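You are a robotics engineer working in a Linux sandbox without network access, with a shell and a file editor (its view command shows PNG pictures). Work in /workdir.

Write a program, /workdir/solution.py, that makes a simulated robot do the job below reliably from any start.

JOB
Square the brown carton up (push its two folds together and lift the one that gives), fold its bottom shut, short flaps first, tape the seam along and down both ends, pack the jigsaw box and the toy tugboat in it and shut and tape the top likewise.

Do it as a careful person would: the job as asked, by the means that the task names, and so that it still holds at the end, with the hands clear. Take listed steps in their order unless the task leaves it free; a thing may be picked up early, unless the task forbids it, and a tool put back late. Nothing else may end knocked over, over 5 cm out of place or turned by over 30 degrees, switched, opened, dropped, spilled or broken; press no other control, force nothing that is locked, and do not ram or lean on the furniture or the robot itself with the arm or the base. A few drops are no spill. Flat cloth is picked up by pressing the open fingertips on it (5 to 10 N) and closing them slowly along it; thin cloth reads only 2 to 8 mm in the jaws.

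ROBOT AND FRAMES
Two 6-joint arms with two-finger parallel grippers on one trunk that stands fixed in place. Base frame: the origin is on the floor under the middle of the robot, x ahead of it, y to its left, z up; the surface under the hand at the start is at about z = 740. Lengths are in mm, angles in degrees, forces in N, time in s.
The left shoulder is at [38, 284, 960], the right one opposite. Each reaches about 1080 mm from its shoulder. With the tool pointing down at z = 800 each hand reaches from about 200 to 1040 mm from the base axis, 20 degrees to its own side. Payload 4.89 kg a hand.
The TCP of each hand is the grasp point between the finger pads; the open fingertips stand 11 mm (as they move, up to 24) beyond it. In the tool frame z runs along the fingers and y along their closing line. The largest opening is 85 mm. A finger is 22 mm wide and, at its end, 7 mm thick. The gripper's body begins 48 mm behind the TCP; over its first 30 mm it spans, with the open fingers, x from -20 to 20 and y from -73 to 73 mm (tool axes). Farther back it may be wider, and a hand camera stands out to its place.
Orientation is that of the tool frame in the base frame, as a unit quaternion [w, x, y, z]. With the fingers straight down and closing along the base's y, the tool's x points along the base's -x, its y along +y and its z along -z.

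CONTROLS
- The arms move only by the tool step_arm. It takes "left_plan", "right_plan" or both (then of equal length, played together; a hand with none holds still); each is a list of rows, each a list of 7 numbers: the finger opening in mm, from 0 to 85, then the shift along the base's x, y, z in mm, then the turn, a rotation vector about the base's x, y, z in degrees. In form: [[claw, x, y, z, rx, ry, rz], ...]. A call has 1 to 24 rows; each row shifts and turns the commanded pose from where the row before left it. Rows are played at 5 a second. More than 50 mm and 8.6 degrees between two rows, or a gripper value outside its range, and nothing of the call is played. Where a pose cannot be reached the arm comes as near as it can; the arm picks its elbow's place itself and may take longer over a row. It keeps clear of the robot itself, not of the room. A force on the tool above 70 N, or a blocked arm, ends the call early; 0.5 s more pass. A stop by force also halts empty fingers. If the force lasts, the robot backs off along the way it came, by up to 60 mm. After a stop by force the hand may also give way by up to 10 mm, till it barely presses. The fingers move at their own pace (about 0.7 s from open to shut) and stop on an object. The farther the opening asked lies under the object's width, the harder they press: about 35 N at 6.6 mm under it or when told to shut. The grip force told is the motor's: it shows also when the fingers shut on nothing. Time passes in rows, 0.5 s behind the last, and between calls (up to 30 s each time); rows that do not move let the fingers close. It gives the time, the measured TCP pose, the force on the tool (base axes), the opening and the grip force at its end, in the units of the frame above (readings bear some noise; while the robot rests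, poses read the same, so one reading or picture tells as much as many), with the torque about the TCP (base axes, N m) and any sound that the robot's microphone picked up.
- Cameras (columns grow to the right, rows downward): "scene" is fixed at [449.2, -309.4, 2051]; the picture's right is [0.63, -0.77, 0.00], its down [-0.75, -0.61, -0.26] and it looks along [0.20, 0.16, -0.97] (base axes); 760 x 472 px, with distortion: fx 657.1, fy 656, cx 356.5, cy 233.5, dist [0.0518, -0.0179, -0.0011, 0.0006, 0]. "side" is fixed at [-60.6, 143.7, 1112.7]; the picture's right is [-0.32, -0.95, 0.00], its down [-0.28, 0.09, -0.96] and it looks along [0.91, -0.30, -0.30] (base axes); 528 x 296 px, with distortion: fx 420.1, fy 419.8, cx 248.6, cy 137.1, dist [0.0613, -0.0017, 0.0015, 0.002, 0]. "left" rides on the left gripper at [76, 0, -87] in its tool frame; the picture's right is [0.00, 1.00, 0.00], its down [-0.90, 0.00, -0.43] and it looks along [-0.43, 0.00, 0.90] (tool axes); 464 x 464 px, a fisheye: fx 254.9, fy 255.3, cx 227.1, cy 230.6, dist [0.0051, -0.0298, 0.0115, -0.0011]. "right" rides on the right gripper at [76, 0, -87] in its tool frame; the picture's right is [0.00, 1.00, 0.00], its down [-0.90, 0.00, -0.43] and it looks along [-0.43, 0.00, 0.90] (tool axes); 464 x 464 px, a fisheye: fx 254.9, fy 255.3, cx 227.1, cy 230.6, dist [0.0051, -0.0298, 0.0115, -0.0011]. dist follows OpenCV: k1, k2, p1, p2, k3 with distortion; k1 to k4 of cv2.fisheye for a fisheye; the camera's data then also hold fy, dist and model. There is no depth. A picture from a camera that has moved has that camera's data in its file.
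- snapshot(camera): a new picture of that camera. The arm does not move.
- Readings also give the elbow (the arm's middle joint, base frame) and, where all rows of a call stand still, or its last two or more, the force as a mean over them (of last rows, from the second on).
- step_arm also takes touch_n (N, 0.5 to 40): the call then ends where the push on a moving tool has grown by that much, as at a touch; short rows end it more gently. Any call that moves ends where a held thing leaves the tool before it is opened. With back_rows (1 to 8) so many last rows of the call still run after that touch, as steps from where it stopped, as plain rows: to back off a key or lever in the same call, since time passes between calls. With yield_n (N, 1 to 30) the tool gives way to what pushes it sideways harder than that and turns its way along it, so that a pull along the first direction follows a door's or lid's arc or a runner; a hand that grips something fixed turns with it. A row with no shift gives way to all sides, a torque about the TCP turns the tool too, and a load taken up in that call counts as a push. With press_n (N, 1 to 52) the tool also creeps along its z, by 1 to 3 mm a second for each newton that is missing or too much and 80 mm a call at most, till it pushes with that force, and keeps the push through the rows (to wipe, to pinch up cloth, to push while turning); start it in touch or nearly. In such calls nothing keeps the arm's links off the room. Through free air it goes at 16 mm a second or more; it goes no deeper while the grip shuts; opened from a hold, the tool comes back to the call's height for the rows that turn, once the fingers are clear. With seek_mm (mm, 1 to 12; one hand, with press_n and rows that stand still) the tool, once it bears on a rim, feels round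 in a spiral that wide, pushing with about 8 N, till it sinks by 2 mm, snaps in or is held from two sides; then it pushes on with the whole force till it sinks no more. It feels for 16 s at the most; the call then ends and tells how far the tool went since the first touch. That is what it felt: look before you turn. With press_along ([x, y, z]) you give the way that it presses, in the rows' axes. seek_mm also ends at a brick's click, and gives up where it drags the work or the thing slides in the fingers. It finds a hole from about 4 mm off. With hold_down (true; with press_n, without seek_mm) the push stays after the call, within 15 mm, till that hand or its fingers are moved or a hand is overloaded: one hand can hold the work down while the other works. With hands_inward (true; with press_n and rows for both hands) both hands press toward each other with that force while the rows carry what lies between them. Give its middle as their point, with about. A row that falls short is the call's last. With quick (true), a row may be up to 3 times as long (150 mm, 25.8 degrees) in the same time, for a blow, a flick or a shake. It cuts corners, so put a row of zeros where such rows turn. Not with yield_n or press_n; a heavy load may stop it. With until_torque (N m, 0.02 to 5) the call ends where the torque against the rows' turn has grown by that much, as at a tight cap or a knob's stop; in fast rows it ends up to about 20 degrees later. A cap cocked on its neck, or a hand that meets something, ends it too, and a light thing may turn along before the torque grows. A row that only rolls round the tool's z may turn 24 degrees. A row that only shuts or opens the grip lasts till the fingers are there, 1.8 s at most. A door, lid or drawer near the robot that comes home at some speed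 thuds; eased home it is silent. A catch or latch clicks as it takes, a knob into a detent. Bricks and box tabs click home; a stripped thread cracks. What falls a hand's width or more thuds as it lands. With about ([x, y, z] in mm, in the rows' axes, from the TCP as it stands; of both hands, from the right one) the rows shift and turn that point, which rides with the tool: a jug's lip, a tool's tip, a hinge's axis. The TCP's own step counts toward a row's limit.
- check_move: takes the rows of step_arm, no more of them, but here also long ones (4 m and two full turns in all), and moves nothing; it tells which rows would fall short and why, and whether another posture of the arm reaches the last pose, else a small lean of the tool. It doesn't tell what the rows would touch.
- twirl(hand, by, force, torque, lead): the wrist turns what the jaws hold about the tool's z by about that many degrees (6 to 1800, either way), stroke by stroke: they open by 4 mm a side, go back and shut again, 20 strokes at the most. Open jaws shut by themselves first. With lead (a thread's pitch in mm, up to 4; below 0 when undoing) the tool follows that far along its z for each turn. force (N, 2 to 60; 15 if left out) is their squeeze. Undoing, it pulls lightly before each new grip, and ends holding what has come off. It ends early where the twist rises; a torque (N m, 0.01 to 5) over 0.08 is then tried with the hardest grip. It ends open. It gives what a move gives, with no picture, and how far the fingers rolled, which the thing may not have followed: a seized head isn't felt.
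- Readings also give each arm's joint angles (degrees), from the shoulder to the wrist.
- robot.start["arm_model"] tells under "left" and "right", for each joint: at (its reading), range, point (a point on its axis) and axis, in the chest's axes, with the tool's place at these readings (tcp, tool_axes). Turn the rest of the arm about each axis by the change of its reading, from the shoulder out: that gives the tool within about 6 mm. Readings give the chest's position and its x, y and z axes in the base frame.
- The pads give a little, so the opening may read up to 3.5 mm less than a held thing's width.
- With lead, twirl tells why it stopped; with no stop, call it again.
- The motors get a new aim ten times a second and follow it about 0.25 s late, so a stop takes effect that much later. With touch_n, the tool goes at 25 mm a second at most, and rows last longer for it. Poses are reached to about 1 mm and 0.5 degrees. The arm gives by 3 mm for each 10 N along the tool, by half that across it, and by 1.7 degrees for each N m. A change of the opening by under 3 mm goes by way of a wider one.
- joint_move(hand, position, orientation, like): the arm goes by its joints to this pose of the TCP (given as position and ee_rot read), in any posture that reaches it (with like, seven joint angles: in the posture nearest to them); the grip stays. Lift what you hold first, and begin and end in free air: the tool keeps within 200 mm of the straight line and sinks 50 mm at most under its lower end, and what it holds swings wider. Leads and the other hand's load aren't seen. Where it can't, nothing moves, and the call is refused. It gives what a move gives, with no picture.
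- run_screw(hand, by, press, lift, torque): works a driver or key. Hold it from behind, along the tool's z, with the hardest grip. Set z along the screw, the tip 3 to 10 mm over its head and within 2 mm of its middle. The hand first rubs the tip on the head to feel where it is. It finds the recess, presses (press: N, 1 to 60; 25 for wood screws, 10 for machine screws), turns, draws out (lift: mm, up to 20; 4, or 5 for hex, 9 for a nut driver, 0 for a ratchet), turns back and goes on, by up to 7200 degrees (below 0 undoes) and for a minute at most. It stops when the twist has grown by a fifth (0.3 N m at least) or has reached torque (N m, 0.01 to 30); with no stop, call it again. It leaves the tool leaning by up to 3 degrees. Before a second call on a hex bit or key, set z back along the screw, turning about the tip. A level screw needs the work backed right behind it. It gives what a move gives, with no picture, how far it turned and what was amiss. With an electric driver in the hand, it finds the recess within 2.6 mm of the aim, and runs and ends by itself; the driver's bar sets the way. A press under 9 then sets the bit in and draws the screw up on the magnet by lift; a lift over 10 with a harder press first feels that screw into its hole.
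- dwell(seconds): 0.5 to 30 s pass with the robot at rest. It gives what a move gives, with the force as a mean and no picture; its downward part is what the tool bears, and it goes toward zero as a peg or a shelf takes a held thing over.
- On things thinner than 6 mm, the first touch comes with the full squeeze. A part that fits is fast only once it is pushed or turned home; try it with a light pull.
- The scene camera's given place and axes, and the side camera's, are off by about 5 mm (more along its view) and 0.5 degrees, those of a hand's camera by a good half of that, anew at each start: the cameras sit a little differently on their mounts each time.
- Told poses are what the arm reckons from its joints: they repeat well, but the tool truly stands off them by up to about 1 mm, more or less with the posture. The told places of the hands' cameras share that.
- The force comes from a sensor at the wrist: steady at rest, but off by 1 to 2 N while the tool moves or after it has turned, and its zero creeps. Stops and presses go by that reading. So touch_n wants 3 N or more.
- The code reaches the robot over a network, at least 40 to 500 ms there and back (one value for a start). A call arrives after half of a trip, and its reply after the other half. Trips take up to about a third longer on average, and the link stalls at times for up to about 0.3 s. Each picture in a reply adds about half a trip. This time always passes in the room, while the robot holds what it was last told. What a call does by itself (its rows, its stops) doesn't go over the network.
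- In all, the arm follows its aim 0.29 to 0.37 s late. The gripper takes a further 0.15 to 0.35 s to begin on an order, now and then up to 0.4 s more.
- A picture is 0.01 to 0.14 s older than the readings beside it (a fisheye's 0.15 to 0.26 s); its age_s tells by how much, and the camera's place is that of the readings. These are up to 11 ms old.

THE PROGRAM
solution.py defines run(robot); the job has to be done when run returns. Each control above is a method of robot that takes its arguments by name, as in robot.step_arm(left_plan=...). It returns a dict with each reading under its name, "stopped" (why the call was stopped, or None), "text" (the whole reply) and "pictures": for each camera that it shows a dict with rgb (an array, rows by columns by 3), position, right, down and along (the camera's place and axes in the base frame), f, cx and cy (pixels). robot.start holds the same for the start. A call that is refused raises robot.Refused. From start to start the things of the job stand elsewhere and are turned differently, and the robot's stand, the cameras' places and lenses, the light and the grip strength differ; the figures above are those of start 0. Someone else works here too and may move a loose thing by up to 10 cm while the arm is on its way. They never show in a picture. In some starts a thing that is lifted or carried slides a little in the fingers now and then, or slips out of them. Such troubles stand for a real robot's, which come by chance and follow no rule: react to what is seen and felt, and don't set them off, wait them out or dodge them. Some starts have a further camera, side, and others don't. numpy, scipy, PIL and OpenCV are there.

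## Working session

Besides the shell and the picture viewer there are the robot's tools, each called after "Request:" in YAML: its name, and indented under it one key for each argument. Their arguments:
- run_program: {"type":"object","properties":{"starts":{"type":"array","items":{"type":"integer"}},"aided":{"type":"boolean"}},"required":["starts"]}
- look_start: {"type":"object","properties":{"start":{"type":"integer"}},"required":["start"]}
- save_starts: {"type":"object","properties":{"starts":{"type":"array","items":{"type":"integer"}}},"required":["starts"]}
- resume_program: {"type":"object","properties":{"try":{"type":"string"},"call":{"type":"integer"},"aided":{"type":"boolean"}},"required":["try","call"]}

Start 0 reads:
t: 0.0
left_position: [611.6, 194.3, 983.1]
left_ee_rot: [0.0, 0.0, 1.0, 0.0]
left_wrist_force: [0.0, 0.0, 0.0]
left_wrist_torque: [0.0, 0.0, 0.0]
left_finger_gap: 85.0
left_grasp_force: 0.2
left_joint angles: [9.2, 15.8, 0.0, 95.7, 111.5, 90.0, 9.3]
left_elbow: [173.0, 394.0, 1369.2]
right_position: [696.4, -382.2, 1050.8]
right_ee_rot: [0.0, 0.0, 1.0, 0.0]
right_wrist_force: [0.0, 0.0, 0.0]
right_wrist_torque: [0.0, 0.0, 0.0]
right_finger_gap: 85.0
right_grasp_force: 0.2
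right_joint angles: [-8.7, 18.9, 0.0, 81.3, 100.2, 90.0, -8.7]
right_elbow: [197.0, -434.0, 1362.1]
chest position: [0.0, 0.1, 959.9]
chest axes: [[1.0, 0.0, 0.0], [0.0, 1.0, 0.0], [0.0, 0.0, 1.0]]
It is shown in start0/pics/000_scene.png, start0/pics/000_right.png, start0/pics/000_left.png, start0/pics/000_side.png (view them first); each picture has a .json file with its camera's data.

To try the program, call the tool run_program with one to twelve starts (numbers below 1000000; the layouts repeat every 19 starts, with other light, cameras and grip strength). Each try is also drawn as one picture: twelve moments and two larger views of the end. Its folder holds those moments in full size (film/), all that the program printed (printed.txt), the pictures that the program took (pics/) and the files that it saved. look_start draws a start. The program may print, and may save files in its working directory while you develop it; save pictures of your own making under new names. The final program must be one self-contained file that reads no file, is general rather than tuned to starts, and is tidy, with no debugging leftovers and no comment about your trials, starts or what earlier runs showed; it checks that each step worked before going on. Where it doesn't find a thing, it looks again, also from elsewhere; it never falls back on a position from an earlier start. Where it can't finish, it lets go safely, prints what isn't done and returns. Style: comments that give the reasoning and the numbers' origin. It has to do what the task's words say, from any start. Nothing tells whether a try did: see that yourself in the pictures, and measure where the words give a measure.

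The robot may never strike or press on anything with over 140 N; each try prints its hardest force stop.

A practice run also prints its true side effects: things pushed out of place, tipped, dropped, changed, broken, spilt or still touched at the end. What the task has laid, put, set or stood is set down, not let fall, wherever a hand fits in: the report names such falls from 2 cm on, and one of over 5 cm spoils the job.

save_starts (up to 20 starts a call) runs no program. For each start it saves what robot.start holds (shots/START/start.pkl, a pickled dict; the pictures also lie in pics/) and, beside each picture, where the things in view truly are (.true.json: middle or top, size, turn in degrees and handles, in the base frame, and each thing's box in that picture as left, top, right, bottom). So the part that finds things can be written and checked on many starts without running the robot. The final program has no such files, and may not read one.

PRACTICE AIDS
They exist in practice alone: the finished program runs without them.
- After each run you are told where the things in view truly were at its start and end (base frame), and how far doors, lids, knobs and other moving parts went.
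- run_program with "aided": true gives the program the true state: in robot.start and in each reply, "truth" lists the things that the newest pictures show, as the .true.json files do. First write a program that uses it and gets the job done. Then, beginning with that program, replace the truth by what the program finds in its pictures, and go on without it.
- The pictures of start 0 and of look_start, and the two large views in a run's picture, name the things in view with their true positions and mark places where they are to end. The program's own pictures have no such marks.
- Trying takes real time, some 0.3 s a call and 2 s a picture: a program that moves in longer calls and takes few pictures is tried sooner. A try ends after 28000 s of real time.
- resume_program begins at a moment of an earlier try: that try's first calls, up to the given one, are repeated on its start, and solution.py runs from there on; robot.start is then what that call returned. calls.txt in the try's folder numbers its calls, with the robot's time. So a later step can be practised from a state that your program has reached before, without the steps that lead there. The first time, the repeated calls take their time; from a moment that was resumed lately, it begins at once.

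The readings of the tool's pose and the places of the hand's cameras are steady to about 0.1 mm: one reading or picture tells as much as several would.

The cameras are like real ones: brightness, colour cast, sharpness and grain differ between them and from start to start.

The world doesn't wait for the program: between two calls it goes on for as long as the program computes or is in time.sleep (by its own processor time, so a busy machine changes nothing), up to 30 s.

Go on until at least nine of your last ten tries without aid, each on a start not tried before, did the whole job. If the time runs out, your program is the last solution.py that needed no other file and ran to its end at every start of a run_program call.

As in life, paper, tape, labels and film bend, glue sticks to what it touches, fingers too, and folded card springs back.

```bash
cd /workdir; ls -laR . | head -50; for f in start0/pics/*.json; do echo $f; cat $f; echo; done; nproc; free -g; python3 -V
```

```text
.:
total 16
drwxr-xr-x  4 agent agent 4096 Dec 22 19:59 .
drwxr-xr-x 22 root  root  4096 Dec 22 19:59 ..
drwxr-xr-x  2 agent agent 4096 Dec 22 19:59 pics
drwxr-xr-x  3 agent agent 4096 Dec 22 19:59 start0

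./pics:
total 8
drwxr-xr-x 2 agent agent 4096 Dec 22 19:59 .
drwxr-xr-x 4 agent agent 4096 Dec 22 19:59 ..

./start0:
total 12
drwxr-xr-x 3 agent agent 4096 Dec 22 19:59 .
drwxr-xr-x 4 agent agent 4096 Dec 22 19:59 ..
drwxr-xr-x 2 agent agent 4096 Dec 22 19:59 pics

./start0/pics:
total 1344
drwxr-xr-x 2 agent agent   4096 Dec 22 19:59 .
drwxr-xr-x 3 agent agent   4096 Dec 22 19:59 ..
-rw-r--r-- 1 agent agent    263 Jan  1  1970 000_left.json
-rw-r--r-- 1 agent agent 326661 Jan  1  1970 000_left.png
-rw-r--r-- 1 agent agent    273 Jan  1  1970 000_right.json
-rw-r--r-- 1 agent agent 302338 Jan  1  1970 000_right.png
-rw-r--r-- 1 agent agent    272 Jan  1  1970 000_scene.json
-rw-r--r-- 1 agent agent 479808 Jan  1  1970 000_scene.png
-rw-r--r-- 1 agent agent    274 Jan  1  1970 000_side.json
-rw-r--r-- 1 agent agent 233612 Jan  1  1970 000_side.png
start0/pics/000_left.json
{"position": [534.2, 193.7, 1069.8], "right": [0.0005, 1.0, -0.001], "down": [0.9028, -0.0, 0.43], "along": [0.43, -0.001, -0.9028], "f": 254.9, "cx": 227.1, "cy": 230.6, "fy": 255.3, "dist": [0.0051, -0.0298, 0.0115, -0.0011], "model": "fisheye", "age_s": 0.233}
start0/pics/000_right.json
{"position": [619.5, -382.5, 1137.3], "right": [0.0008, 1.0, -0.0005], "down": [0.9031, -0.0005, 0.4294], "along": [0.4294, -0.0008, -0.9031], "f": 254.9, "cx": 227.1, "cy": 230.6, "fy": 255.3, "dist": [0.0051, -0.0298, 0.0115, -0.0011], "model": "fisheye", "age_s": 0.258}
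start0/pics/000_scene.json
{"position": [449.2, -309.4, 2051.0], "right": [0.633, -0.7742, 0.0], "down": [-0.7484, -0.6119, -0.256], "along": [0.1982, 0.162, -0.9667], "f": 657.1, "cx": 356.5, "cy": 233.5, "fy": 656.0, "dist": [0.0518, -0.0179, -0.0011, 0.0006, 0], "model": "radial", "age_s": 0.03}
start0/pics/000_side.json
{"position": [-60.6, 143.7, 1112.7], "right": [-0.3163, -0.9487, 0.0], "down": [-0.2804, 0.0935, -0.9553], "along": [0.9063, -0.3022, -0.2956], "f": 420.1, "cx": 248.6, "cy": 137.1, "fy": 419.8, "dist": [0.0613, -0.0017, 0.0015, 0.002, 0], "model": "radial", "age_s": 0.035}
2
               total        used        free      shared  buff/cache   available
Mem:               3           0           3           0           0           3
Swap:              0           0           0
Python 3.13.15
```

View /workdir/start0/pics/000_scene.png

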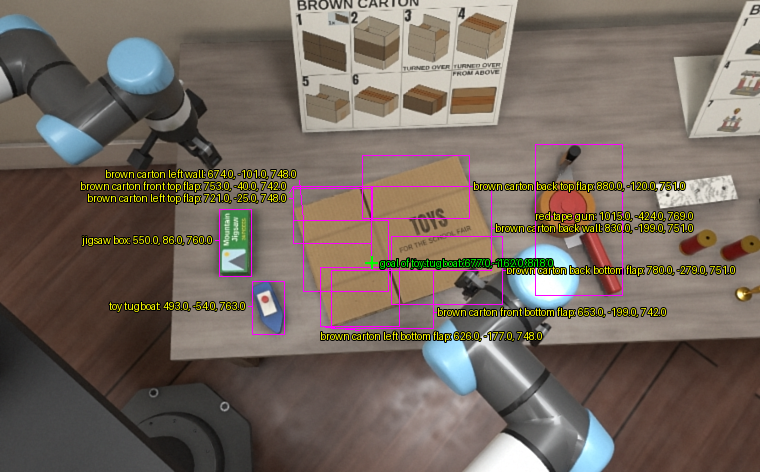

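View /workdir/start0/pics/000_right.png

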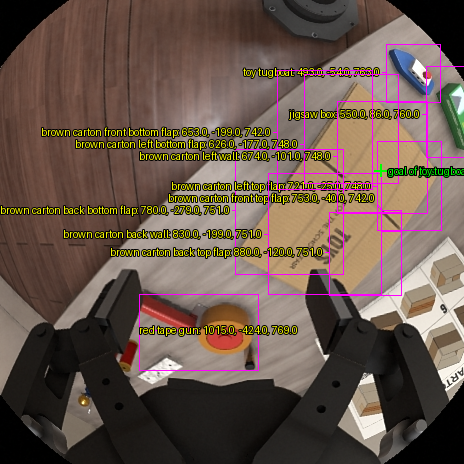

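View /workdir/start0/pics/000_left.png

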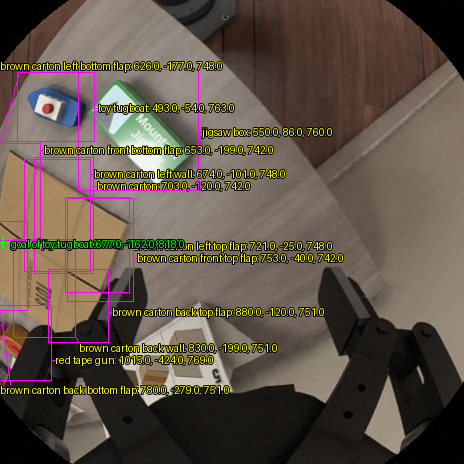

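View /workdir/start0/pics/000_side.png

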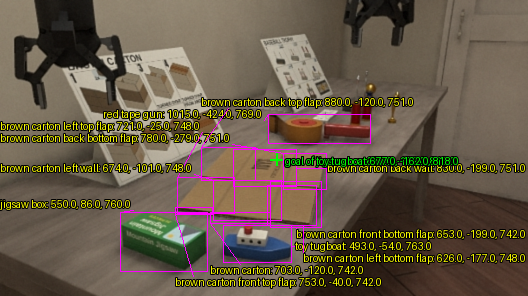

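Request:
save_starts:
  starts: [0,1,2,3,4,5,6,7,8,9,10,11,12,13,14,15,16,17,18]

```text
shots/0: start.pkl, pics/000_scene.true.json, pics/000_right.true.json, pics/000_left.true.json, pics/000_side.true.json
shots/1: start.pkl, pics/000_scene.true.json, pics/000_right.true.json, pics/000_left.true.json, pics/000_side.true.json
shots/2: start.pkl, pics/000_scene.true.json, pics/000_right.true.json, pics/000_left.true.json, pics/000_side.true.json
shots/3: start.pkl, pics/000_scene.true.json, pics/000_right.true.json, pics/000_left.true.json, pics/000_side.true.json
shots/4: start.pkl, pics/000_scene.true.json, pics/000_right.true.json, pics/000_left.true.json, pics/000_side.true.json
shots/5: start.pkl, pics/000_scene.true.json, pics/000_right.true.json, pics/000_left.true.json, pics/000_side.true.json
shots/6: start.pkl, pics/000_scene.true.json, pics/000_right.true.json, pics/000_left.true.json, pics/000_side.true.json
shots/7: start.pkl, pics/000_scene.true.json, pics/000_right.true.json, pics/000_left.true.json, pics/000_side.true.json
shots/8: start.pkl, pics/000_scene.true.json, pics/000_right.true.json, pics/000_left.true.json, pics/000_side.true.json
shots/9: start.pkl, pics/000_scene.true.json, pics/000_right.true.json, pics/000_left.true.json, pics/000_side.true.json
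shots/10: start.pkl, pics/000_scene.true.json, pics/000_right.true.json, pics/000_left.true.json, pics/000_side.true.json
shots/11: start.pkl, pics/000_scene.true.json, pics/000_right.true.json, pics/000_left.true.json, pics/000_side.true.json
shots/12: start.pkl, pics/000_scene.true.json, pics/000_right.true.json, pics/000_left.true.json, pics/000_side.true.json
shots/13: start.pkl, pics/000_scene.true.json, pics/000_right.true.json, pics/000_left.true.json, pics/000_side.true.json
shots/14: start.pkl, pics/000_scene.true.json, pics/000_right.true.json, pics/000_left.true.json, pics/000_side.true.json
shots/15: start.pkl, pics/000_scene.true.json, pics/000_right.true.json, pics/000_left.true.json, pics/000_side.true.json
shots/16: start.pkl, pics/000_scene.true.json, pics/000_right.true.json, pics/000_left.true.json, pics/000_side.true.json
shots/17: start.pkl, pics/000_scene.true.json, pics/000_right.true.json, pics/000_left.true.json, pics/000_side.true.json
shots/18: start.pkl, pics/000_scene.true.json, pics/000_right.true.json, pics/000_left.true.json, pics/000_side.true.json
```

```bash
cd /workdir; ls shots/0 shots/0/pics; cat shots/0/pics/000_scene.true.json; echo; python3 -c "
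import pickle
s=pickle.load(open('shots/0/start.pkl','rb'))
for k,v in s.items():
    if k=='pictures':
        for c,p in v.items(): print(c,{a:(b if a!='rgb' else b.shape) for a,b in p.items()})
    else: print(k,repr(v))
"; pip list 2>/dev/null
```

```text
shots/0:
pics
start.pkl

shots/0/pics:
000_left.json
000_left.png
000_left.true.json
000_right.json
000_right.png
000_right.true.json
000_scene.json
000_scene.png
000_scene.true.json
000_side.json
000_side.png
000_side.true.json
{"time_s": 0.0, "things": [{"name": "brown carton", "centre": [703.0, -120.0, 742.0], "size": [220.0, 111.0, 4.0], "yaw": -32.0, "tilt": 0, "foot_top_z": [740.0, 743.0]}, {"name": "jigsaw box", "centre": [550.0, 86.0, 760.0], "size": [130.0, 55.0, 40.0], "yaw": 41.0, "tilt": 0, "foot_top_z": [740.0, 780.0], "box": [219, 209, 251, 276]}, {"name": "brown carton inside", "top": [677.0, -162.0, 818.0], "size": [208.0, 138.0], "yaw": -32.0}, {"name": "toy tugboat", "centre": [493.0, -54.0, 763.0], "size": [107.0, 45.0, 46.0], "yaw": -119.0, "tilt": 0, "foot_top_z": [740.0, 786.0], "box": [252, 281, 284, 334]}, {"name": "brown carton back bottom flap", "centre": [780.0, -279.0, 751.0], "handles": [[795.0, -323.0, 751.0]], "moves": "turns", "axis": [0.85, -0.53, 0.0], "pivot": [801.0, -246.0, 751.0], "now": 0.0, "shut_open": [90.0, 0.0], "box": [391, 236, 502, 304]}, {"name": "brown carton left top flap", "centre": [721.0, -25.0, 748.0], "handles": [[737.0, 0.0, 748.0]], "moves": "turns", "axis": [-0.85, 0.53, -0.03], "pivot": [701.0, -57.0, 748.0], "now": 0.0, "shut_open": [90.0, 0.0], "box": [293, 188, 371, 243]}, {"name": "brown carton front bottom flap", "centre": [653.0, -199.0, 742.0], "handles": [[607.0, -205.0, 742.0]], "moves": "turns", "axis": [-0.85, 0.53, 0.0], "pivot": [674.0, -167.0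, 742.0], "now": 0.0, "shut_open": [90.0, 0.0], "box": [331, 270, 433, 328]}, {"name": "brown carton front top flap", "centre": [753.0, -40.0, 742.0], "handles": [[769.0, -15.0, 742.0]], "moves": "turns", "axis": [0.85, -0.53, 0.0], "pivot": [733.0, -72.0, 742.0], "now": 0.0, "shut_open": [90.0, 0.0], "box": [293, 186, 372, 220]}, {"name": "brown carton left bottom flap", "centre": [626.0, -177.0, 748.0], "handles": [[630.0, -215.0, 749.0]], "moves": "turns", "axis": [0.85, -0.53, 0.03], "pivot": [646.0, -145.0, 748.0], "now": 0.0, "shut_open": [90.0, 0.0], "box": [320, 267, 399, 326]}, {"name": "brown carton back wall", "centre": [830.0, -199.0, 751.0], "moves": "turns", "axis": [-0.53, -0.85, 0.0], "pivot": [923.0, -258.0, 749.0], "now": 178.0, "shut_open": [90.0, 0.0], "box": [371, 186, 491, 270]}, {"name": "brown carton left wall", "centre": [674.0, -101.0, 748.0], "moves": "turns", "axis": [-0.53, -0.85, 0.0], "pivot": [737.0, -141.0, 749.0], "now": 2.0, "shut_open": [90.0, 0.0], "box": [303, 220, 388, 291]}, {"name": "red tape gun", "centre": [1015.0, -424.0, 769.0], "size": [307.0, 125.0, 58.0], "yaw": 58.0, "tilt": 0, "foot_top_z": [740.0, 798.0], "handles": [[980.0, -512.0, 769.0]], "box": [535, 144, 622, 295]}, {"name": "brown carton back top flap", "centre": [880.0, -120.0, 751.0], "handles": [[896.0, -95.0, 751.0]], "moves": "turns", "axis": [-0.85, 0.53, 0.0], "pivot": [860.0, -152.0, 751.0], "now": 0.0, "shut_open": [90.0, 0.0], "box": [362, 155, 469, 218]}]}
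stopped None
text 't: 0.0\nleft_position: [611.6, 194.3, 983.1]\nleft_ee_rot: [0.0, 0.0, 1.0, 0.0]\nleft_wrist_force: [0.0, 0.0, 0.0]\nleft_wrist_torque: [0.0, 0.0, 0.0]\nleft_finger_gap: 85.0\nleft_grasp_force: 0.2\nleft_joint angles: [9.2, 15.8, 0.0, 95.7, 111.5, 90.0, 9.3]\nleft_elbow: [173.0, 394.0, 1369.2]\nright_position: [696.4, -382.2, 1050.8]\nright_ee_rot: [0.0, 0.0, 1.0, 0.0]\nright_wrist_force: [0.0, 0.0, 0.0]\nright_wrist_torque: [0.0, 0.0, 0.0]\nright_finger_gap: 85.0\nright_grasp_force: 0.2\nright_joint angles: [-8.7, 18.9, 0.0, 81.3, 100.2, 90.0, -8.7]\nright_elbow: [197.0, -434.0, 1362.1]\nchest position: [0.0, 0.1, 959.9]\nchest axes: [[1.0, 0.0, 0.0], [0.0, 1.0, 0.0], [0.0, 0.0, 1.0]]'
t 0.0
left_position [611.6, 194.3, 983.1]
left_ee_rot [0.0, 0.0, 1.0, 0.0]
left_wrist_force [0.0, 0.0, 0.0]
left_wrist_torque [0.0, 0.0, 0.0]
left_finger_gap 85.0
left_grasp_force 0.2
left_joint angles [9.2, 15.8, 0.0, 95.7, 111.5, 90.0, 9.3]
left_elbow [173.0, 394.0, 1369.2]
right_position [696.4, -382.2, 1050.8]
right_ee_rot [0.0, 0.0, 1.0, 0.0]
right_wrist_force [0.0, 0.0, 0.0]
right_wrist_torque [0.0, 0.0, 0.0]
right_finger_gap 85.0
right_grasp_force 0.2
right_joint angles [-8.7, 18.9, 0.0, 81.3, 100.2, 90.0, -8.7]
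right_elbow [197.0, -434.0, 1362.1]
chest position [0.0, 0.1, 959.9]
chest axes [[1.0, 0.0, 0.0], [0.0, 1.0, 0.0], [0.0, 0.0, 1.0]]
scene {'position': array([ 449.2, -309.4, 2051. ]), 'right': array([ 0.633 , -0.7742,  0.    ]), 'down': array([-0.7484, -0.6119, -0.256 ]), 'along': array([ 0.1982,  0.162 , -0.9667]), 'f': 657.1, 'cx': 356.5, 'cy': 233.5, 'fy': 656.0, 'dist': array([ 0.0518, -0.0179, -0.0011,  0.0006,  0.    ]), 'model': 'radial', 'age_s': 0.03, 'rgb': (472, 760, 3)}
right {'position': array([ 619.5, -382.5, 1137.3]), 'right': array([ 8.e-04,  1.e+00, -5.e-04]), 'down': array([ 9.031e-01, -5.000e-04,  4.294e-01]), 'along': array([ 4.294e-01, -8.000e-04, -9.031e-01]), 'f': 254.9, 'cx': 227.1, 'cy': 230.6, 'fy': 255.3, 'dist': array([ 0.0051, -0.0298,  0.0115, -0.0011]), 'model': 'fisheye', 'age_s': 0.258, 'rgb': (464, 464, 3)}
left {'position': array([ 534.2,  193.7, 1069.8]), 'right': array([ 5.e-04,  1.e+00, -1.e-03]), 'down': array([ 0.9028, -0.    ,  0.43  ]), 'along': array([ 0.43  , -0.001 , -0.9028]), 'f': 254.9, 'cx': 227.1, 'cy': 230.6, 'fy': 255.3, 'dist': array([ 0.0051, -0.0298,  0.0115, -0.0011]), 'model': 'fisheye', 'age_s': 0.233, 'rgb': (464, 464, 3)}
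side {'position': array([ -60.6,  143.7, 1112.7]), 'right': array([-0.3163, -0.9487,  0.    ]), 'down': array([-0.2804,  0.0935, -0.9553]), 'along': array([ 0.9063, -0.3022, -0.2956]), 'f': 420.1, 'cx': 248.6, 'cy': 137.1, 'fy': 419.8, 'dist': array([ 0.0613, -0.0017,  0.0015,  0.002 ,  0.    ]), 'model': 'radial', 'age_s': 0.035, 'rgb': (296, 528, 3)}
arm_model {'left': {'at': [9.25, 15.82, 0.0, 95.66, 111.53, 89.98, 9.26], 'range': [[-170.0, 170.0], [-95.0, 112.0], [0.0, 0.0], [2.0, 164.0], [-66.0, 273.0], [-170.0, 170.0], [-175.0, 175.0]], 'point': [[60.0, 420.0, 0.0], [37.8, 283.8, 0.0], [37.8, 283.8, 0.0], [173.2, 394.5, 408.9], [533.3, 335.9, 265.4], [512.9, 210.5, 265.4], [611.6, 194.4, 165.5]], 'axis': [[0.0, 0.0, -1.0], [0.1607, 0.987, 0.0], [0.0, 0.0, 0.0], [0.1607, 0.987, 0.0], [-0.1607, -0.987, 0.0], [0.987, -0.1607, 0.0009], [-0.0008, 0.0005, 1.0]], 'slides': [False, False, False, False, False, False, False], 'tcp': [611.7, 194.3, 23.4], 'tool_axes': [[-1.0, -0.0002, -0.0008], [-0.0002, 1.0, -0.0005], [0.0008, -0.0005, -1.0]]}, 'right': {'at': [-8.74, 18.87, 0.0, 81.34, 100.23, 89.99, -8.74], 'range': [[-170.0, 170.0], [-95.0, 112.0], [0.0, 0.0], [2.0, 164.0], [-66.0, 273.0], [-170.0, 170.0], [-175.0, 175.0]], 'point': [[60.0, -420.0, 0.0], [81.0, -283.6, 0.0], [81.0, -283.6, 0.0], [196.9, -434.0, 402.2], [578.2, -492.6, 332.7], [597.5, -367.1, 332.7], [696.4, -382.3, 232.7]], 'axis': [[0.0, 0.0, 1.0], [0.152, 0.9884, 0.0], [0.0, 0.0, 0.0], [0.152, 0.9884, 0.0], [-0.152, -0.9884, 0.0], [-0.9884, 0.152, -0.0005], [0.0005, 0.0, -1.0]], 'slides': [False, False, False, False, False, False, False], 'tcp': [696.5, -382.3, 90.7], 'tool_axes': [[-1.0, 0.0, -0.0005], [0.0, 1.0, 0.0], [0.0005, 0.0, -1.0]]}}
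```

```bash
cd /workdir; python3 -c "
import json,pickle,numpy as np
for i in range(19):
    t=json.load(open(f'shots/{i}/pics/000_scene.true.json'))['things']
    s=pickle.load(open(f'shots/{i}/start.pkl','rb'))
    print('---',i, list(s['pictures']), s['left_position'],s['right_position'], s['chest position'], s['pictures']['scene']['position'],s['pictures']['scene']['rgb'].shape)
    for o in t:
        if 'flap' in o['name'] : continue
        print('  ',{k:v for k,v in o.items() if k not in('box','moves','shut_open','tilt')})
"
python3 -c "
import cv2,numpy as np
ims=[cv2.imread(f'/workdir/shots/{i}/pics/000_scene.png') for i in range(19)]
print([i.shape for i in ims])
for k in range(0,19,6):
    L=[cv2.resize(i,(760,472)) for i in ims[k:k+6]]
    while len(L)<6: L.append(np.zeros_like(L[0]))
    cv2.imwrite(f'/workdir/pics/m{k}.png',np.vstack([np.hstack(L[j:j+2]) for j in (0,2,4)]))
"
```

```text
--- 0 ['scene', 'right', 'left', 'side'] [611.6, 194.3, 983.1] [696.4, -382.2, 1050.8] [0.0, 0.1, 959.9] [ 449.2 -309.4 2051. ] (472, 760, 3)
   {'name': 'brown carton', 'centre': [703.0, -120.0, 742.0], 'size': [220.0, 111.0, 4.0], 'yaw': -32.0, 'foot_top_z': [740.0, 743.0]}
   {'name': 'jigsaw box', 'centre': [550.0, 86.0, 760.0], 'size': [130.0, 55.0, 40.0], 'yaw': 41.0, 'foot_top_z': [740.0, 780.0]}
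   {'name': 'brown carton inside', 'top': [677.0, -162.0, 818.0], 'size': [208.0, 138.0], 'yaw': -32.0}
   {'name': 'toy tugboat', 'centre': [493.0, -54.0, 763.0], 'size': [107.0, 45.0, 46.0], 'yaw': -119.0, 'foot_top_z': [740.0, 786.0]}
   {'name': 'brown carton back wall', 'centre': [830.0, -199.0, 751.0], 'axis': [-0.53, -0.85, 0.0], 'pivot': [923.0, -258.0, 749.0], 'now': 178.0}
   {'name': 'brown carton left wall', 'centre': [674.0, -101.0, 748.0], 'axis': [-0.53, -0.85, 0.0], 'pivot': [737.0, -141.0, 749.0], 'now': 2.0}
   {'name': 'red tape gun', 'centre': [1015.0, -424.0, 769.0], 'size': [307.0, 125.0, 58.0], 'yaw': 58.0, 'foot_top_z': [740.0, 798.0], 'handles': [[980.0, -512.0, 769.0]]}
--- 1 ['scene', 'right', 'left', 'side'] [537.4, 159.1, 1054.8] [687.4, -416.9, 1056.5] [-0.0, -0.1, 960.0] [ 525.5 -194.3 1740.9] (472, 760, 3)
   {'name': 'brown carton', 'centre': [718.0, -127.0, 742.0], 'size': [220.0, 111.0, 4.0], 'yaw': -63.0, 'foot_top_z': [740.0, 743.0]}
   {'name': 'jigsaw box', 'centre': [679.0, 155.0, 760.0], 'size': [130.0, 55.0, 40.0], 'yaw': -152.0, 'foot_top_z': [740.0, 780.0]}
   {'name': 'brown carton inside', 'top': [673.0, -150.0, 818.0], 'size': [208.0, 138.0], 'yaw': -63.0}
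   {'name': 'toy tugboat', 'centre': [575.0, 50.0, 763.0], 'size': [107.0, 45.0, 46.0], 'yaw': -8.0, 'foot_top_z': [740.0, 786.0]}
   {'name': 'brown carton right wall', 'centre': [802.0, -292.0, 744.0], 'axis': [-0.89, -0.46, 0.0], 'pivot': [768.0, -225.0, 743.0], 'now': 2.0}
   {'name': 'brown carton back wall', 'centre': [786.0, -261.0, 751.0], 'axis': [-0.89, -0.46, 0.0], 'pivot': [836.0, -359.0, 749.0], 'now': 178.0}
   {'name': 'brown carton left wall', 'centre': [702.0, -96.0, 748.0], 'axis': [-0.89, -0.46, 0.0], 'pivot': [736.0, -163.0, 749.0], 'now': 2.0}
   {'name': 'red tape gun', 'centre': [1018.0, -414.0, 769.0], 'size': [307.0, 125.0, 58.0], 'yaw': 52.0, 'foot_top_z': [740.0, 798.0], 'handles': [[974.0, -498.0, 769.0]]}
--- 2 ['scene', 'right', 'left', 'side'] [541.2, 147.5, 980.3] [673.1, -402.5, 991.5] [0.1, 0.1, 959.9] [ 396.8 -204.5 1678.5] (472, 760, 3)
   {'name': 'brown carton', 'centre': [639.0, -128.0, 742.0], 'size': [220.0, 111.0, 4.0], 'yaw': -29.0, 'foot_top_z': [740.0, 743.0]}
   {'name': 'jigsaw box', 'centre': [569.0, 128.0, 760.0], 'size': [130.0, 55.0, 40.0], 'yaw': -85.0, 'foot_top_z': [740.0, 780.0]}
   {'name': 'brown carton inside', 'top': [615.0, -171.0, 818.0], 'size': [208.0, 138.0], 'yaw': -29.0}
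   {'name': 'toy tugboat', 'centre': [438.0, 15.0, 763.0], 'size': [107.0, 45.0, 46.0], 'yaw': 132.0, 'foot_top_z': [740.0, 786.0]}
   {'name': 'brown carton back wall', 'centre': [770.0, -200.0, 751.0], 'axis': [-0.48, -0.87, 0.0], 'pivot': [866.0, -254.0, 749.0], 'now': 178.0}
   {'name': 'brown carton left wall', 'centre': [608.0, -111.0, 748.0], 'axis': [-0.48, -0.87, 0.0], 'pivot': [673.0, -147.0, 749.0], 'now': 2.0}
   {'name': 'red tape gun', 'centre': [961.0, -420.0, 769.0], 'size': [307.0, 125.0, 58.0], 'yaw': 59.0, 'foot_top_z': [740.0, 798.0], 'handles': [[927.0, -509.0, 769.0]]}
--- 3 ['scene', 'right', 'left', 'side'] [711.4, 283.2, 978.0] [670.8, -391.3, 1005.0] [0.1, -0.1, 959.9] [ 449.6 -185.6 1753.1] (472, 760, 3)
   {'name': 'brown carton', 'centre': [679.0, -103.0, 742.0], 'size': [220.0, 111.0, 4.0], 'yaw': -66.0, 'foot_top_z': [740.0, 743.0]}
   {'name': 'jigsaw box', 'centre': [706.0, 149.0, 760.0], 'size': [130.0, 55.0, 40.0], 'yaw': -93.0, 'foot_top_z': [740.0, 780.0]}
   {'name': 'brown carton inside', 'top': [634.0, -123.0, 818.0], 'size': [208.0, 138.0], 'yaw': -66.0}
   {'name': 'toy tugboat', 'centre': [484.0, 58.0, 763.0], 'size': [107.0, 45.0, 46.0], 'yaw': 125.0, 'foot_top_z': [740.0, 786.0]}
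   {'name': 'brown carton right wall', 'centre': [754.0, -272.0, 744.0], 'axis': [-0.91, -0.41, 0.0], 'pivot': [724.0, -203.0, 743.0], 'now': 2.0}
   {'name': 'brown carton back wall', 'centre': [740.0, -240.0, 751.0], 'axis': [-0.91, -0.41, 0.0], 'pivot': [785.0, -340.0, 749.0], 'now': 178.0}
   {'name': 'brown carton left wall', 'centre': [665.0, -70.0, 748.0], 'axis': [-0.91, -0.41, 0.0], 'pivot': [695.0, -139.0, 749.0], 'now': 2.0}
   {'name': 'leaflet', 'centre': [1036.0, 53.0, 873.0], 'size': [420.0, 193.0, 265.0], 'yaw': -48.0, 'foot_top_z': [740.0, 1005.0]}
--- 4 ['scene', 'right', 'left', 'side'] [678.8, 331.4, 1004.1] [575.2, -192.2, 989.6] [-0.1, 0.1, 960.1] [ 509.1   -5.2 1727.5] (472, 760, 3)
   {'name': 'brown carton', 'centre': [750.0, -20.0, 742.0], 'size': [220.0, 111.0, 4.0], 'yaw': -62.0, 'foot_top_z': [740.0, 743.0]}
   {'name': 'jigsaw box', 'centre': [640.0, 234.0, 760.0], 'size': [130.0, 55.0, 40.0], 'yaw': 133.0, 'foot_top_z': [740.0, 780.0]}
   {'name': 'brown carton inside', 'top': [706.0, -43.0, 818.0], 'size': [208.0, 138.0], 'yaw': -62.0}
   {'name': 'toy tugboat', 'centre': [487.0, 124.0, 763.0], 'size': [107.0, 45.0, 46.0], 'yaw': 143.0, 'foot_top_z': [740.0, 786.0]}
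   {'name': 'brown carton back wall', 'centre': [820.0, -152.0, 751.0], 'axis': [-0.88, -0.47, 0.0], 'pivot': [872.0, -249.0, 749.0], 'now': 178.0}
   {'name': 'brown carton left wall', 'centre': [734.0, 11.0, 748.0], 'axis': [-0.88, -0.47, 0.0], 'pivot': [769.0, -55.0, 749.0], 'now': 2.0}
   {'name': 'brown carton right wall', 'centre': [837.0, -183.0, 744.0], 'axis': [-0.88, -0.47, 0.0], 'pivot': [802.0, -117.0, 743.0], 'now': 2.0}
--- 5 ['scene', 'right', 'left', 'side'] [655.6, 433.3, 1073.3] [553.0, -92.1, 994.9] [0.1, -0.1, 960.1] [ 306.7  104.4 1733.2] (472, 760, 3)
   {'name': 'brown carton', 'centre': [586.0, 47.0, 742.0], 'size': [220.0, 111.0, 4.0], 'yaw': -64.0, 'foot_top_z': [740.0, 743.0]}
   {'name': 'jigsaw box', 'centre': [483.0, 217.0, 760.0], 'size': [130.0, 55.0, 40.0], 'yaw': -177.0, 'foot_top_z': [740.0, 780.0]}
   {'name': 'brown carton inside', 'top': [541.0, 25.0, 818.0], 'size': [208.0, 138.0], 'yaw': -64.0}
   {'name': 'toy tugboat', 'centre': [333.0, 171.0, 763.0], 'size': [107.0, 45.0, 46.0], 'yaw': -151.0, 'foot_top_z': [740.0, 786.0]}
   {'name': 'brown carton back wall', 'centre': [653.0, -87.0, 751.0], 'axis': [-0.9, -0.45, 0.0], 'pivot': [702.0, -186.0, 749.0], 'now': 178.0}
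   {'name': 'brown carton right wall', 'centre': [668.0, -119.0, 744.0], 'axis': [-0.9, -0.45, 0.0], 'pivot': [635.0, -52.0, 743.0], 'now': 2.0}
   {'name': 'brown carton left wall', 'centre': [570.0, 78.0, 748.0], 'axis': [-0.9, -0.45, 0.0], 'pivot': [604.0, 11.0, 749.0], 'now': 2.0}
   {'name': 'leaflet', 'centre': [937.0, 202.0, 873.0], 'size': [420.0, 193.0, 265.0], 'yaw': -48.0, 'foot_top_z': [740.0, 1005.0]}
--- 6 ['scene', 'right', 'left', 'side'] [676.8, 324.3, 1048.7] [608.7, -229.9, 1023.9] [0.0, -0.1, 960.0] [ 363.6 -115.6 1724.6] (472, 760, 3)
   {'name': 'brown carton', 'centre': [616.0, -41.0, 742.0], 'size': [220.0, 111.0, 4.0], 'yaw': -61.0, 'foot_top_z': [740.0, 743.0]}
   {'name': 'jigsaw box', 'centre': [607.0, 234.0, 760.0], 'size': [130.0, 55.0, 40.0], 'yaw': -92.0, 'foot_top_z': [740.0, 780.0]}
   {'name': 'brown carton inside', 'top': [573.0, -65.0, 818.0], 'size': [208.0, 138.0], 'yaw': -61.0}
   {'name': 'toy tugboat', 'centre': [473.0, 194.0, 763.0], 'size': [107.0, 45.0, 46.0], 'yaw': -154.0, 'foot_top_z': [740.0, 786.0]}
   {'name': 'brown carton back wall', 'centre': [689.0, -172.0, 751.0], 'axis': [-0.87, -0.49, 0.0], 'pivot': [743.0, -268.0, 749.0], 'now': 178.0}
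   {'name': 'brown carton right wall', 'centre': [706.0, -203.0, 744.0], 'axis': [-0.87, -0.49, 0.0], 'pivot': [670.0, -137.0, 743.0], 'now': 2.0}
   {'name': 'brown carton left wall', 'centre': [599.0, -11.0, 748.0], 'axis': [-0.87, -0.49, 0.0], 'pivot': [635.0, -76.0, 749.0], 'now': 2.0}
   {'name': 'leaflet', 'centre': [936.0, 153.0, 873.0], 'size': [420.0, 193.0, 265.0], 'yaw': -48.0, 'foot_top_z': [740.0, 1005.0]}
--- 7 ['scene', 'right', 'left', 'side'] [693.3, 272.4, 1031.0] [527.8, -188.4, 1028.7] [-0.0, 0.0, 960.0] [ 729.5   15.7 1740.5] (472, 760, 3)
   {'name': 'brown carton', 'centre': [638.0, -37.0, 742.0], 'size': [220.0, 111.0, 4.0], 'yaw': -57.0, 'foot_top_z': [740.0, 743.0]}
   {'name': 'jigsaw box', 'centre': [509.0, 171.0, 760.0], 'size': [130.0, 55.0, 40.0], 'yaw': 177.0, 'foot_top_z': [740.0, 780.0]}
   {'name': 'brown carton inside', 'top': [596.0, -64.0, 818.0], 'size': [208.0, 138.0], 'yaw': -57.0}
   {'name': 'toy tugboat', 'centre': [419.0, 18.0, 763.0], 'size': [107.0, 45.0, 46.0], 'yaw': -71.0, 'foot_top_z': [740.0, 786.0]}
   {'name': 'brown carton back wall', 'centre': [719.0, -163.0, 751.0], 'axis': [-0.84, -0.54, 0.0], 'pivot': [779.0, -255.0, 749.0], 'now': 178.0}
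   {'name': 'brown carton left wall', 'centre': [619.0, -7.0, 748.0], 'axis': [-0.84, -0.54, 0.0], 'pivot': [660.0, -70.0, 749.0], 'now': 2.0}
   {'name': 'brown carton right wall', 'centre': [738.0, -193.0, 744.0], 'axis': [-0.84, -0.54, 0.0], 'pivot': [698.0, -129.0, 743.0], 'now': 2.0}
   {'name': 'leaflet', 'centre': [986.0, 103.0, 873.0], 'size': [420.0, 193.0, 265.0], 'yaw': -48.0, 'foot_top_z': [740.0, 1005.0]}
--- 8 ['scene', 'right', 'left', 'side'] [586.8, 181.5, 1074.7] [639.9, -278.5, 1033.6] [0.0, -0.1, 960.2] [ 566.4  -54.6 1743. ] (472, 760, 3)
   {'name': 'brown carton', 'centre': [831.0, -176.0, 742.0], 'size': [220.0, 111.0, 4.0], 'yaw': -98.0, 'foot_top_z': [740.0, 743.0]}
   {'name': 'jigsaw box', 'centre': [991.0, 71.0, 760.0], 'size': [130.0, 55.0, 40.0], 'yaw': -72.0, 'foot_top_z': [740.0, 780.0]}
   {'name': 'brown carton inside', 'top': [782.0, -170.0, 818.0], 'size': [208.0, 138.0], 'yaw': -98.0}
   {'name': 'toy tugboat', 'centre': [817.0, 134.0, 763.0], 'size': [107.0, 45.0, 46.0], 'yaw': 53.0, 'foot_top_z': [740.0, 786.0]}
   {'name': 'brown carton back wall', 'centre': [811.0, -325.0, 751.0], 'axis': [-0.99, 0.14, 0.0], 'pivot': [796.0, -434.0, 749.0], 'now': 178.0}
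   {'name': 'brown carton left wall', 'centre': [836.0, -142.0, 748.0], 'axis': [-0.99, 0.14, 0.0], 'pivot': [826.0, -216.0, 749.0], 'now': 2.0}
--- 9 ['scene', 'right', 'left', 'side'] [530.5, 285.2, 1006.5] [541.4, -147.0, 1006.2] [-0.2, -0.2, 960.1] [ 442.   -62.9 1748.3] (472, 760, 3)
   {'name': 'brown carton', 'centre': [597.0, 40.0, 742.0], 'size': [220.0, 111.0, 4.0], 'yaw': -61.0, 'foot_top_z': [740.0, 743.0]}
   {'name': 'jigsaw box', 'centre': [399.0, 195.0, 760.0], 'size': [130.0, 55.0, 40.0], 'yaw': 5.0, 'foot_top_z': [740.0, 780.0]}
   {'name': 'brown carton inside', 'top': [553.0, 16.0, 818.0], 'size': [208.0, 138.0], 'yaw': -61.0}
   {'name': 'toy tugboat', 'centre': [388.0, 19.0, 763.0], 'size': [107.0, 45.0, 46.0], 'yaw': -87.0, 'foot_top_z': [740.0, 786.0]}
   {'name': 'brown carton back wall', 'centre': [669.0, -91.0, 751.0], 'axis': [-0.88, -0.48, 0.0], 'pivot': [722.0, -187.0, 749.0], 'now': 178.0}
   {'name': 'brown carton right wall', 'centre': [686.0, -122.0, 744.0], 'axis': [-0.88, -0.48, 0.0], 'pivot': [650.0, -56.0, 743.0], 'now': 2.0}
   {'name': 'brown carton left wall', 'centre': [580.0, 71.0, 748.0], 'axis': [-0.88, -0.48, 0.0], 'pivot': [616.0, 5.0, 749.0], 'now': 2.0}
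--- 10 ['scene', 'right', 'left', 'side'] [691.8, 344.1, 1060.4] [540.4, -297.9, 1008.2] [0.1, 0.1, 960.0] [ 709.3 -465.2 2114.7] (472, 760, 3)
   {'name': 'brown carton', 'centre': [776.0, -97.0, 742.0], 'size': [220.0, 111.0, 4.0], 'yaw': -80.0, 'foot_top_z': [740.0, 743.0]}
   {'name': 'jigsaw box', 'centre': [780.0, 145.0, 760.0], 'size': [130.0, 55.0, 40.0], 'yaw': 20.0, 'foot_top_z': [740.0, 780.0]}
   {'name': 'brown carton inside', 'top': [727.0, -106.0, 818.0], 'size': [208.0, 138.0], 'yaw': -80.0}
   {'name': 'toy tugboat', 'centre': [649.0, 126.0, 763.0], 'size': [107.0, 45.0, 46.0], 'yaw': -88.0, 'foot_top_z': [740.0, 786.0]}
   {'name': 'brown carton back wall', 'centre': [803.0, -244.0, 751.0], 'axis': [-0.98, -0.18, 0.0], 'pivot': [823.0, -353.0, 749.0], 'now': 178.0}
   {'name': 'brown carton right wall', 'centre': [809.0, -279.0, 744.0], 'axis': [-0.98, -0.18, 0.0], 'pivot': [796.0, -205.0, 743.0], 'now': 2.0}
   {'name': 'brown carton left wall', 'centre': [770.0, -62.0, 748.0], 'axis': [-0.98, -0.18, 0.0], 'pivot': [783.0, -136.0, 749.0], 'now': 2.0}
--- 11 ['scene', 'right', 'left', 'side'] [654.5, 213.7, 1047.5] [619.0, -429.3, 998.0] [0.2, 0.0, 959.8] [ 559.6 -238.3 1780.2] (472, 760, 3)
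   {'name': 'brown carton', 'centre': [711.0, -189.0, 742.0], 'size': [220.0, 111.0, 4.0], 'yaw': -71.0, 'foot_top_z': [740.0, 743.0]}
   {'name': 'jigsaw box', 'centre': [736.0, 122.0, 760.0], 'size': [130.0, 55.0, 40.0], 'yaw': -7.0, 'foot_top_z': [740.0, 780.0]}
   {'name': 'brown carton inside', 'top': [664.0, -205.0, 818.0], 'size': [208.0, 138.0], 'yaw': -71.0}
   {'name': 'toy tugboat', 'centre': [413.0, -9.0, 763.0], 'size': [107.0, 45.0, 46.0], 'yaw': 92.0, 'foot_top_z': [740.0, 786.0]}
   {'name': 'brown carton back wall', 'centre': [759.0, -331.0, 751.0], 'axis': [-0.95, -0.32, 0.0], 'pivot': [794.0, -436.0, 749.0], 'now': 178.0}
   {'name': 'brown carton right wall', 'centre': [770.0, -365.0, 744.0], 'axis': [-0.95, -0.32, 0.0], 'pivot': [746.0, -293.0, 743.0], 'now': 2.0}
   {'name': 'brown carton left wall', 'centre': [700.0, -156.0, 748.0], 'axis': [-0.95, -0.32, 0.0], 'pivot': [724.0, -227.0, 749.0], 'now': 2.0}
--- 12 ['scene', 'right', 'left', 'side'] [664.8, 332.1, 1065.0] [531.6, -177.6, 1041.8] [0.1, 0.1, 959.9] [ 532.2 -270.7 1785.2] (472, 760, 3)
   {'name': 'brown carton', 'centre': [695.0, -32.0, 742.0], 'size': [220.0, 111.0, 4.0], 'yaw': -82.0, 'foot_top_z': [740.0, 743.0]}
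   {'name': 'jigsaw box', 'centre': [454.0, 114.0, 760.0], 'size': [130.0, 55.0, 40.0], 'yaw': 7.0, 'foot_top_z': [740.0, 780.0]}
   {'name': 'brown carton inside', 'top': [646.0, -39.0, 818.0], 'size': [208.0, 138.0], 'yaw': -82.0}
   {'name': 'toy tugboat', 'centre': [387.0, -49.0, 763.0], 'size': [107.0, 45.0, 46.0], 'yaw': -42.0, 'foot_top_z': [740.0, 786.0]}
   {'name': 'brown carton back wall', 'centre': [715.0, -181.0, 751.0], 'axis': [-0.99, -0.14, 0.0], 'pivot': [731.0, -290.0, 749.0], 'now': 178.0}
   {'name': 'brown carton right wall', 'centre': [720.0, -216.0, 744.0], 'axis': [-0.99, -0.14, 0.0], 'pivot': [710.0, -141.0, 743.0], 'now': 2.0}
   {'name': 'brown carton left wall', 'centre': [690.0, 2.0, 748.0], 'axis': [-0.99, -0.14, 0.0], 'pivot': [700.0, -72.0, 749.0], 'now': 2.0}
--- 13 ['scene', 'right', 'left', 'side'] [524.3, 198.0, 1070.3] [532.0, -176.8, 995.2] [0.0, 0.1, 960.1] [ 759.8 -122.9 1766.2] (472, 760, 3)
   {'name': 'brown carton', 'centre': [620.0, -59.0, 742.0], 'size': [220.0, 111.0, 4.0], 'yaw': -63.0, 'foot_top_z': [740.0, 743.0]}
   {'name': 'jigsaw box', 'centre': [621.0, 142.0, 760.0], 'size': [130.0, 55.0, 40.0], 'yaw': -150.0, 'foot_top_z': [740.0, 780.0]}
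   {'name': 'brown carton inside', 'top': [576.0, -81.0, 818.0], 'size': [208.0, 138.0], 'yaw': -63.0}
   {'name': 'toy tugboat', 'centre': [435.0, 99.0, 763.0], 'size': [107.0, 45.0, 46.0], 'yaw': -113.0, 'foot_top_z': [740.0, 786.0]}
   {'name': 'brown carton back wall', 'centre': [688.0, -193.0, 751.0], 'axis': [-0.89, -0.45, 0.0], 'pivot': [737.0, -291.0, 749.0], 'now': 178.0}
   {'name': 'brown carton left wall', 'centre': [604.0, -28.0, 748.0], 'axis': [-0.89, -0.45, 0.0], 'pivot': [638.0, -95.0, 749.0], 'now': 2.0}
   {'name': 'brown carton right wall', 'centre': [703.0, -224.0, 744.0], 'axis': [-0.89, -0.45, 0.0], 'pivot': [670.0, -157.0, 743.0], 'now': 2.0}
--- 14 ['scene', 'right', 'left', 'side'] [573.1, 461.4, 1031.9] [553.1, -88.5, 1080.9] [0.2, -0.0, 960.1] [ 532.3 -106.6 1724.1] (472, 760, 3)
   {'name': 'brown carton', 'centre': [573.0, 72.0, 742.0], 'size': [220.0, 111.0, 4.0], 'yaw': -34.0, 'foot_top_z': [740.0, 743.0]}
   {'name': 'jigsaw box', 'centre': [561.0, 296.0, 760.0], 'size': [130.0, 55.0, 40.0], 'yaw': -10.0, 'foot_top_z': [740.0, 780.0]}
   {'name': 'brown carton inside', 'top': [546.0, 31.0, 818.0], 'size': [208.0, 138.0], 'yaw': -34.0}
   {'name': 'toy tugboat', 'centre': [328.0, 158.0, 763.0], 'size': [107.0, 45.0, 46.0], 'yaw': -134.0, 'foot_top_z': [740.0, 786.0]}
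   {'name': 'brown carton back wall', 'centre': [698.0, -12.0, 751.0], 'axis': [-0.56, -0.83, 0.0], 'pivot': [789.0, -73.0, 749.0], 'now': 178.0}
   {'name': 'brown carton left wall', 'centre': [544.0, 92.0, 748.0], 'axis': [-0.56, -0.83, 0.0], 'pivot': [606.0, 50.0, 749.0], 'now': 2.0}
   {'name': 'brown carton right wall', 'centre': [727.0, -32.0, 744.0], 'axis': [-0.56, -0.83, 0.0], 'pivot': [665.0, 10.0, 743.0], 'now': 2.0}
--- 15 ['scene', 'right', 'left', 'side'] [697.6, 291.3, 1036.8] [633.1, -184.8, 1000.1] [0.1, 0.1, 960.0] [ 374.3   11.7 1695.6] (472, 760, 3)
   {'name': 'brown carton', 'centre': [644.0, -16.0, 742.0], 'size': [220.0, 111.0, 4.0], 'yaw': -51.0, 'foot_top_z': [740.0, 743.0]}
   {'name': 'jigsaw box', 'centre': [680.0, 201.0, 760.0], 'size': [130.0, 55.0, 40.0], 'yaw': 172.0, 'foot_top_z': [740.0, 780.0]}
   {'name': 'brown carton inside', 'top': [605.0, -47.0, 818.0], 'size': [208.0, 138.0], 'yaw': -51.0}
   {'name': 'toy tugboat', 'centre': [459.0, 199.0, 763.0], 'size': [107.0, 45.0, 46.0], 'yaw': 88.0, 'foot_top_z': [740.0, 786.0]}
   {'name': 'brown carton back wall', 'centre': [738.0, -133.0, 751.0], 'axis': [-0.78, -0.63, 0.0], 'pivot': [807.0, -218.0, 749.0], 'now': 178.0}
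   {'name': 'brown carton right wall', 'centre': [760.0, -160.0, 744.0], 'axis': [-0.78, -0.63, 0.0], 'pivot': [713.0, -102.0, 743.0], 'now': 2.0}
   {'name': 'brown carton left wall', 'centre': [622.0, 11.0, 748.0], 'axis': [-0.78, -0.63, 0.0], 'pivot': [669.0, -47.0, 749.0], 'now': 2.0}
   {'name': 'leaflet', 'centre': [986.0, 153.0, 873.0], 'size': [420.0, 193.0, 265.0], 'yaw': -48.0, 'foot_top_z': [740.0, 1005.0]}
--- 16 ['scene', 'right', 'left', 'side'] [494.1, 265.4, 1080.0] [563.3, -283.6, 1076.7] [0.0, -0.0, 959.9] [ 514.8 -210.1 1733.7] (472, 760, 3)
   {'name': 'brown carton', 'centre': [676.0, 45.0, 742.0], 'size': [220.0, 111.0, 4.0], 'yaw': -6.0, 'foot_top_z': [740.0, 743.0]}
   {'name': 'jigsaw box', 'centre': [417.0, 43.0, 760.0], 'size': [130.0, 55.0, 40.0], 'yaw': -28.0, 'foot_top_z': [740.0, 780.0]}
   {'name': 'brown carton inside', 'top': [671.0, -5.0, 818.0], 'size': [208.0, 138.0], 'yaw': -6.0}
   {'name': 'toy tugboat', 'centre': [356.0, -67.0, 763.0], 'size': [107.0, 45.0, 46.0], 'yaw': -118.0, 'foot_top_z': [740.0, 786.0]}
   {'name': 'leaflet', 'centre': [766.0, 416.0, 873.0], 'size': [420.0, 193.0, 265.0], 'yaw': -3.0, 'foot_top_z': [740.0, 1005.0]}
   {'name': 'brown carton left wall', 'centre': [641.0, 48.0, 748.0], 'axis': [-0.11, -0.99, 0.0], 'pivot': [716.0, 40.0, 749.0], 'now': 2.0}
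--- 17 ['scene', 'right', 'left', 'side'] [528.9, 326.6, 977.8] [536.5, -160.6, 1074.6] [0.1, -0.1, 960.1] [ 372.6  -20.7 1692. ] (472, 760, 3)
   {'name': 'brown carton', 'centre': [597.0, 19.0, 742.0], 'size': [220.0, 111.0, 4.0], 'yaw': -27.0, 'foot_top_z': [740.0, 743.0]}
   {'name': 'jigsaw box', 'centre': [629.0, 268.0, 760.0], 'size': [130.0, 55.0, 40.0], 'yaw': -129.0, 'foot_top_z': [740.0, 780.0]}
   {'name': 'brown carton inside', 'top': [575.0, -25.0, 818.0], 'size': [208.0, 138.0], 'yaw': -27.0}
   {'name': 'toy tugboat', 'centre': [387.0, 33.0, 763.0], 'size': [107.0, 45.0, 46.0], 'yaw': 159.0, 'foot_top_z': [740.0, 786.0]}
   {'name': 'brown carton left wall', 'centre': [566.0, 35.0, 748.0], 'axis': [-0.45, -0.89, 0.0], 'pivot': [633.0, 1.0, 749.0], 'now': 2.0}
   {'name': 'brown carton back wall', 'centre': [731.0, -49.0, 751.0], 'axis': [-0.45, -0.89, 0.0], 'pivot': [829.0, -99.0, 749.0], 'now': 178.0}
--- 18 ['scene', 'right', 'left', 'side'] [508.3, 235.2, 1037.7] [645.2, -187.6, 1003.0] [-0.0, -0.0, 959.9] [ 494.7 -112.  1716.6] (472, 760, 3)
   {'name': 'brown carton', 'centre': [707.0, -30.0, 742.0], 'size': [220.0, 111.0, 4.0], 'yaw': -59.0, 'foot_top_z': [740.0, 743.0]}
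   {'name': 'jigsaw box', 'centre': [723.0, 221.0, 760.0], 'size': [130.0, 55.0, 40.0], 'yaw': 127.0, 'foot_top_z': [740.0, 780.0]}
   {'name': 'brown carton inside', 'top': [664.0, -55.0, 818.0], 'size': [208.0, 138.0], 'yaw': -59.0}
   {'name': 'toy tugboat', 'centre': [510.0, 128.0, 763.0], 'size': [107.0, 45.0, 46.0], 'yaw': 74.0, 'foot_top_z': [740.0, 786.0]}
   {'name': 'brown carton back wall', 'centre': [784.0, -159.0, 751.0], 'axis': [-0.86, -0.51, 0.0], 'pivot': [840.0, -253.0, 749.0], 'now': 178.0}
   {'name': 'brown carton right wall', 'centre': [802.0, -189.0, 744.0], 'axis': [-0.86, -0.51, 0.0], 'pivot': [763.0, -125.0, 743.0], 'now': 2.0}
   {'name': 'brown carton left wall', 'centre': [689.0, 0.0, 748.0], 'axis': [-0.86, -0.51, 0.0], 'pivot': [728.0, -64.0, 749.0], 'now': 2.0}
[(472, 760, 3), (472, 760, 3), (472, 760, 3), (472, 760, 3), (472, 760, 3), (472, 760, 3), (472, 760, 3), (472, 760, 3), (472, 760, 3), (472, 760, 3), (472, 760, 3), (472, 760, 3), (472, 760, 3), (472, 760, 3), (472, 760, 3), (472, 760, 3), (472, 760, 3), (472, 760, 3), (472, 760, 3)]
```

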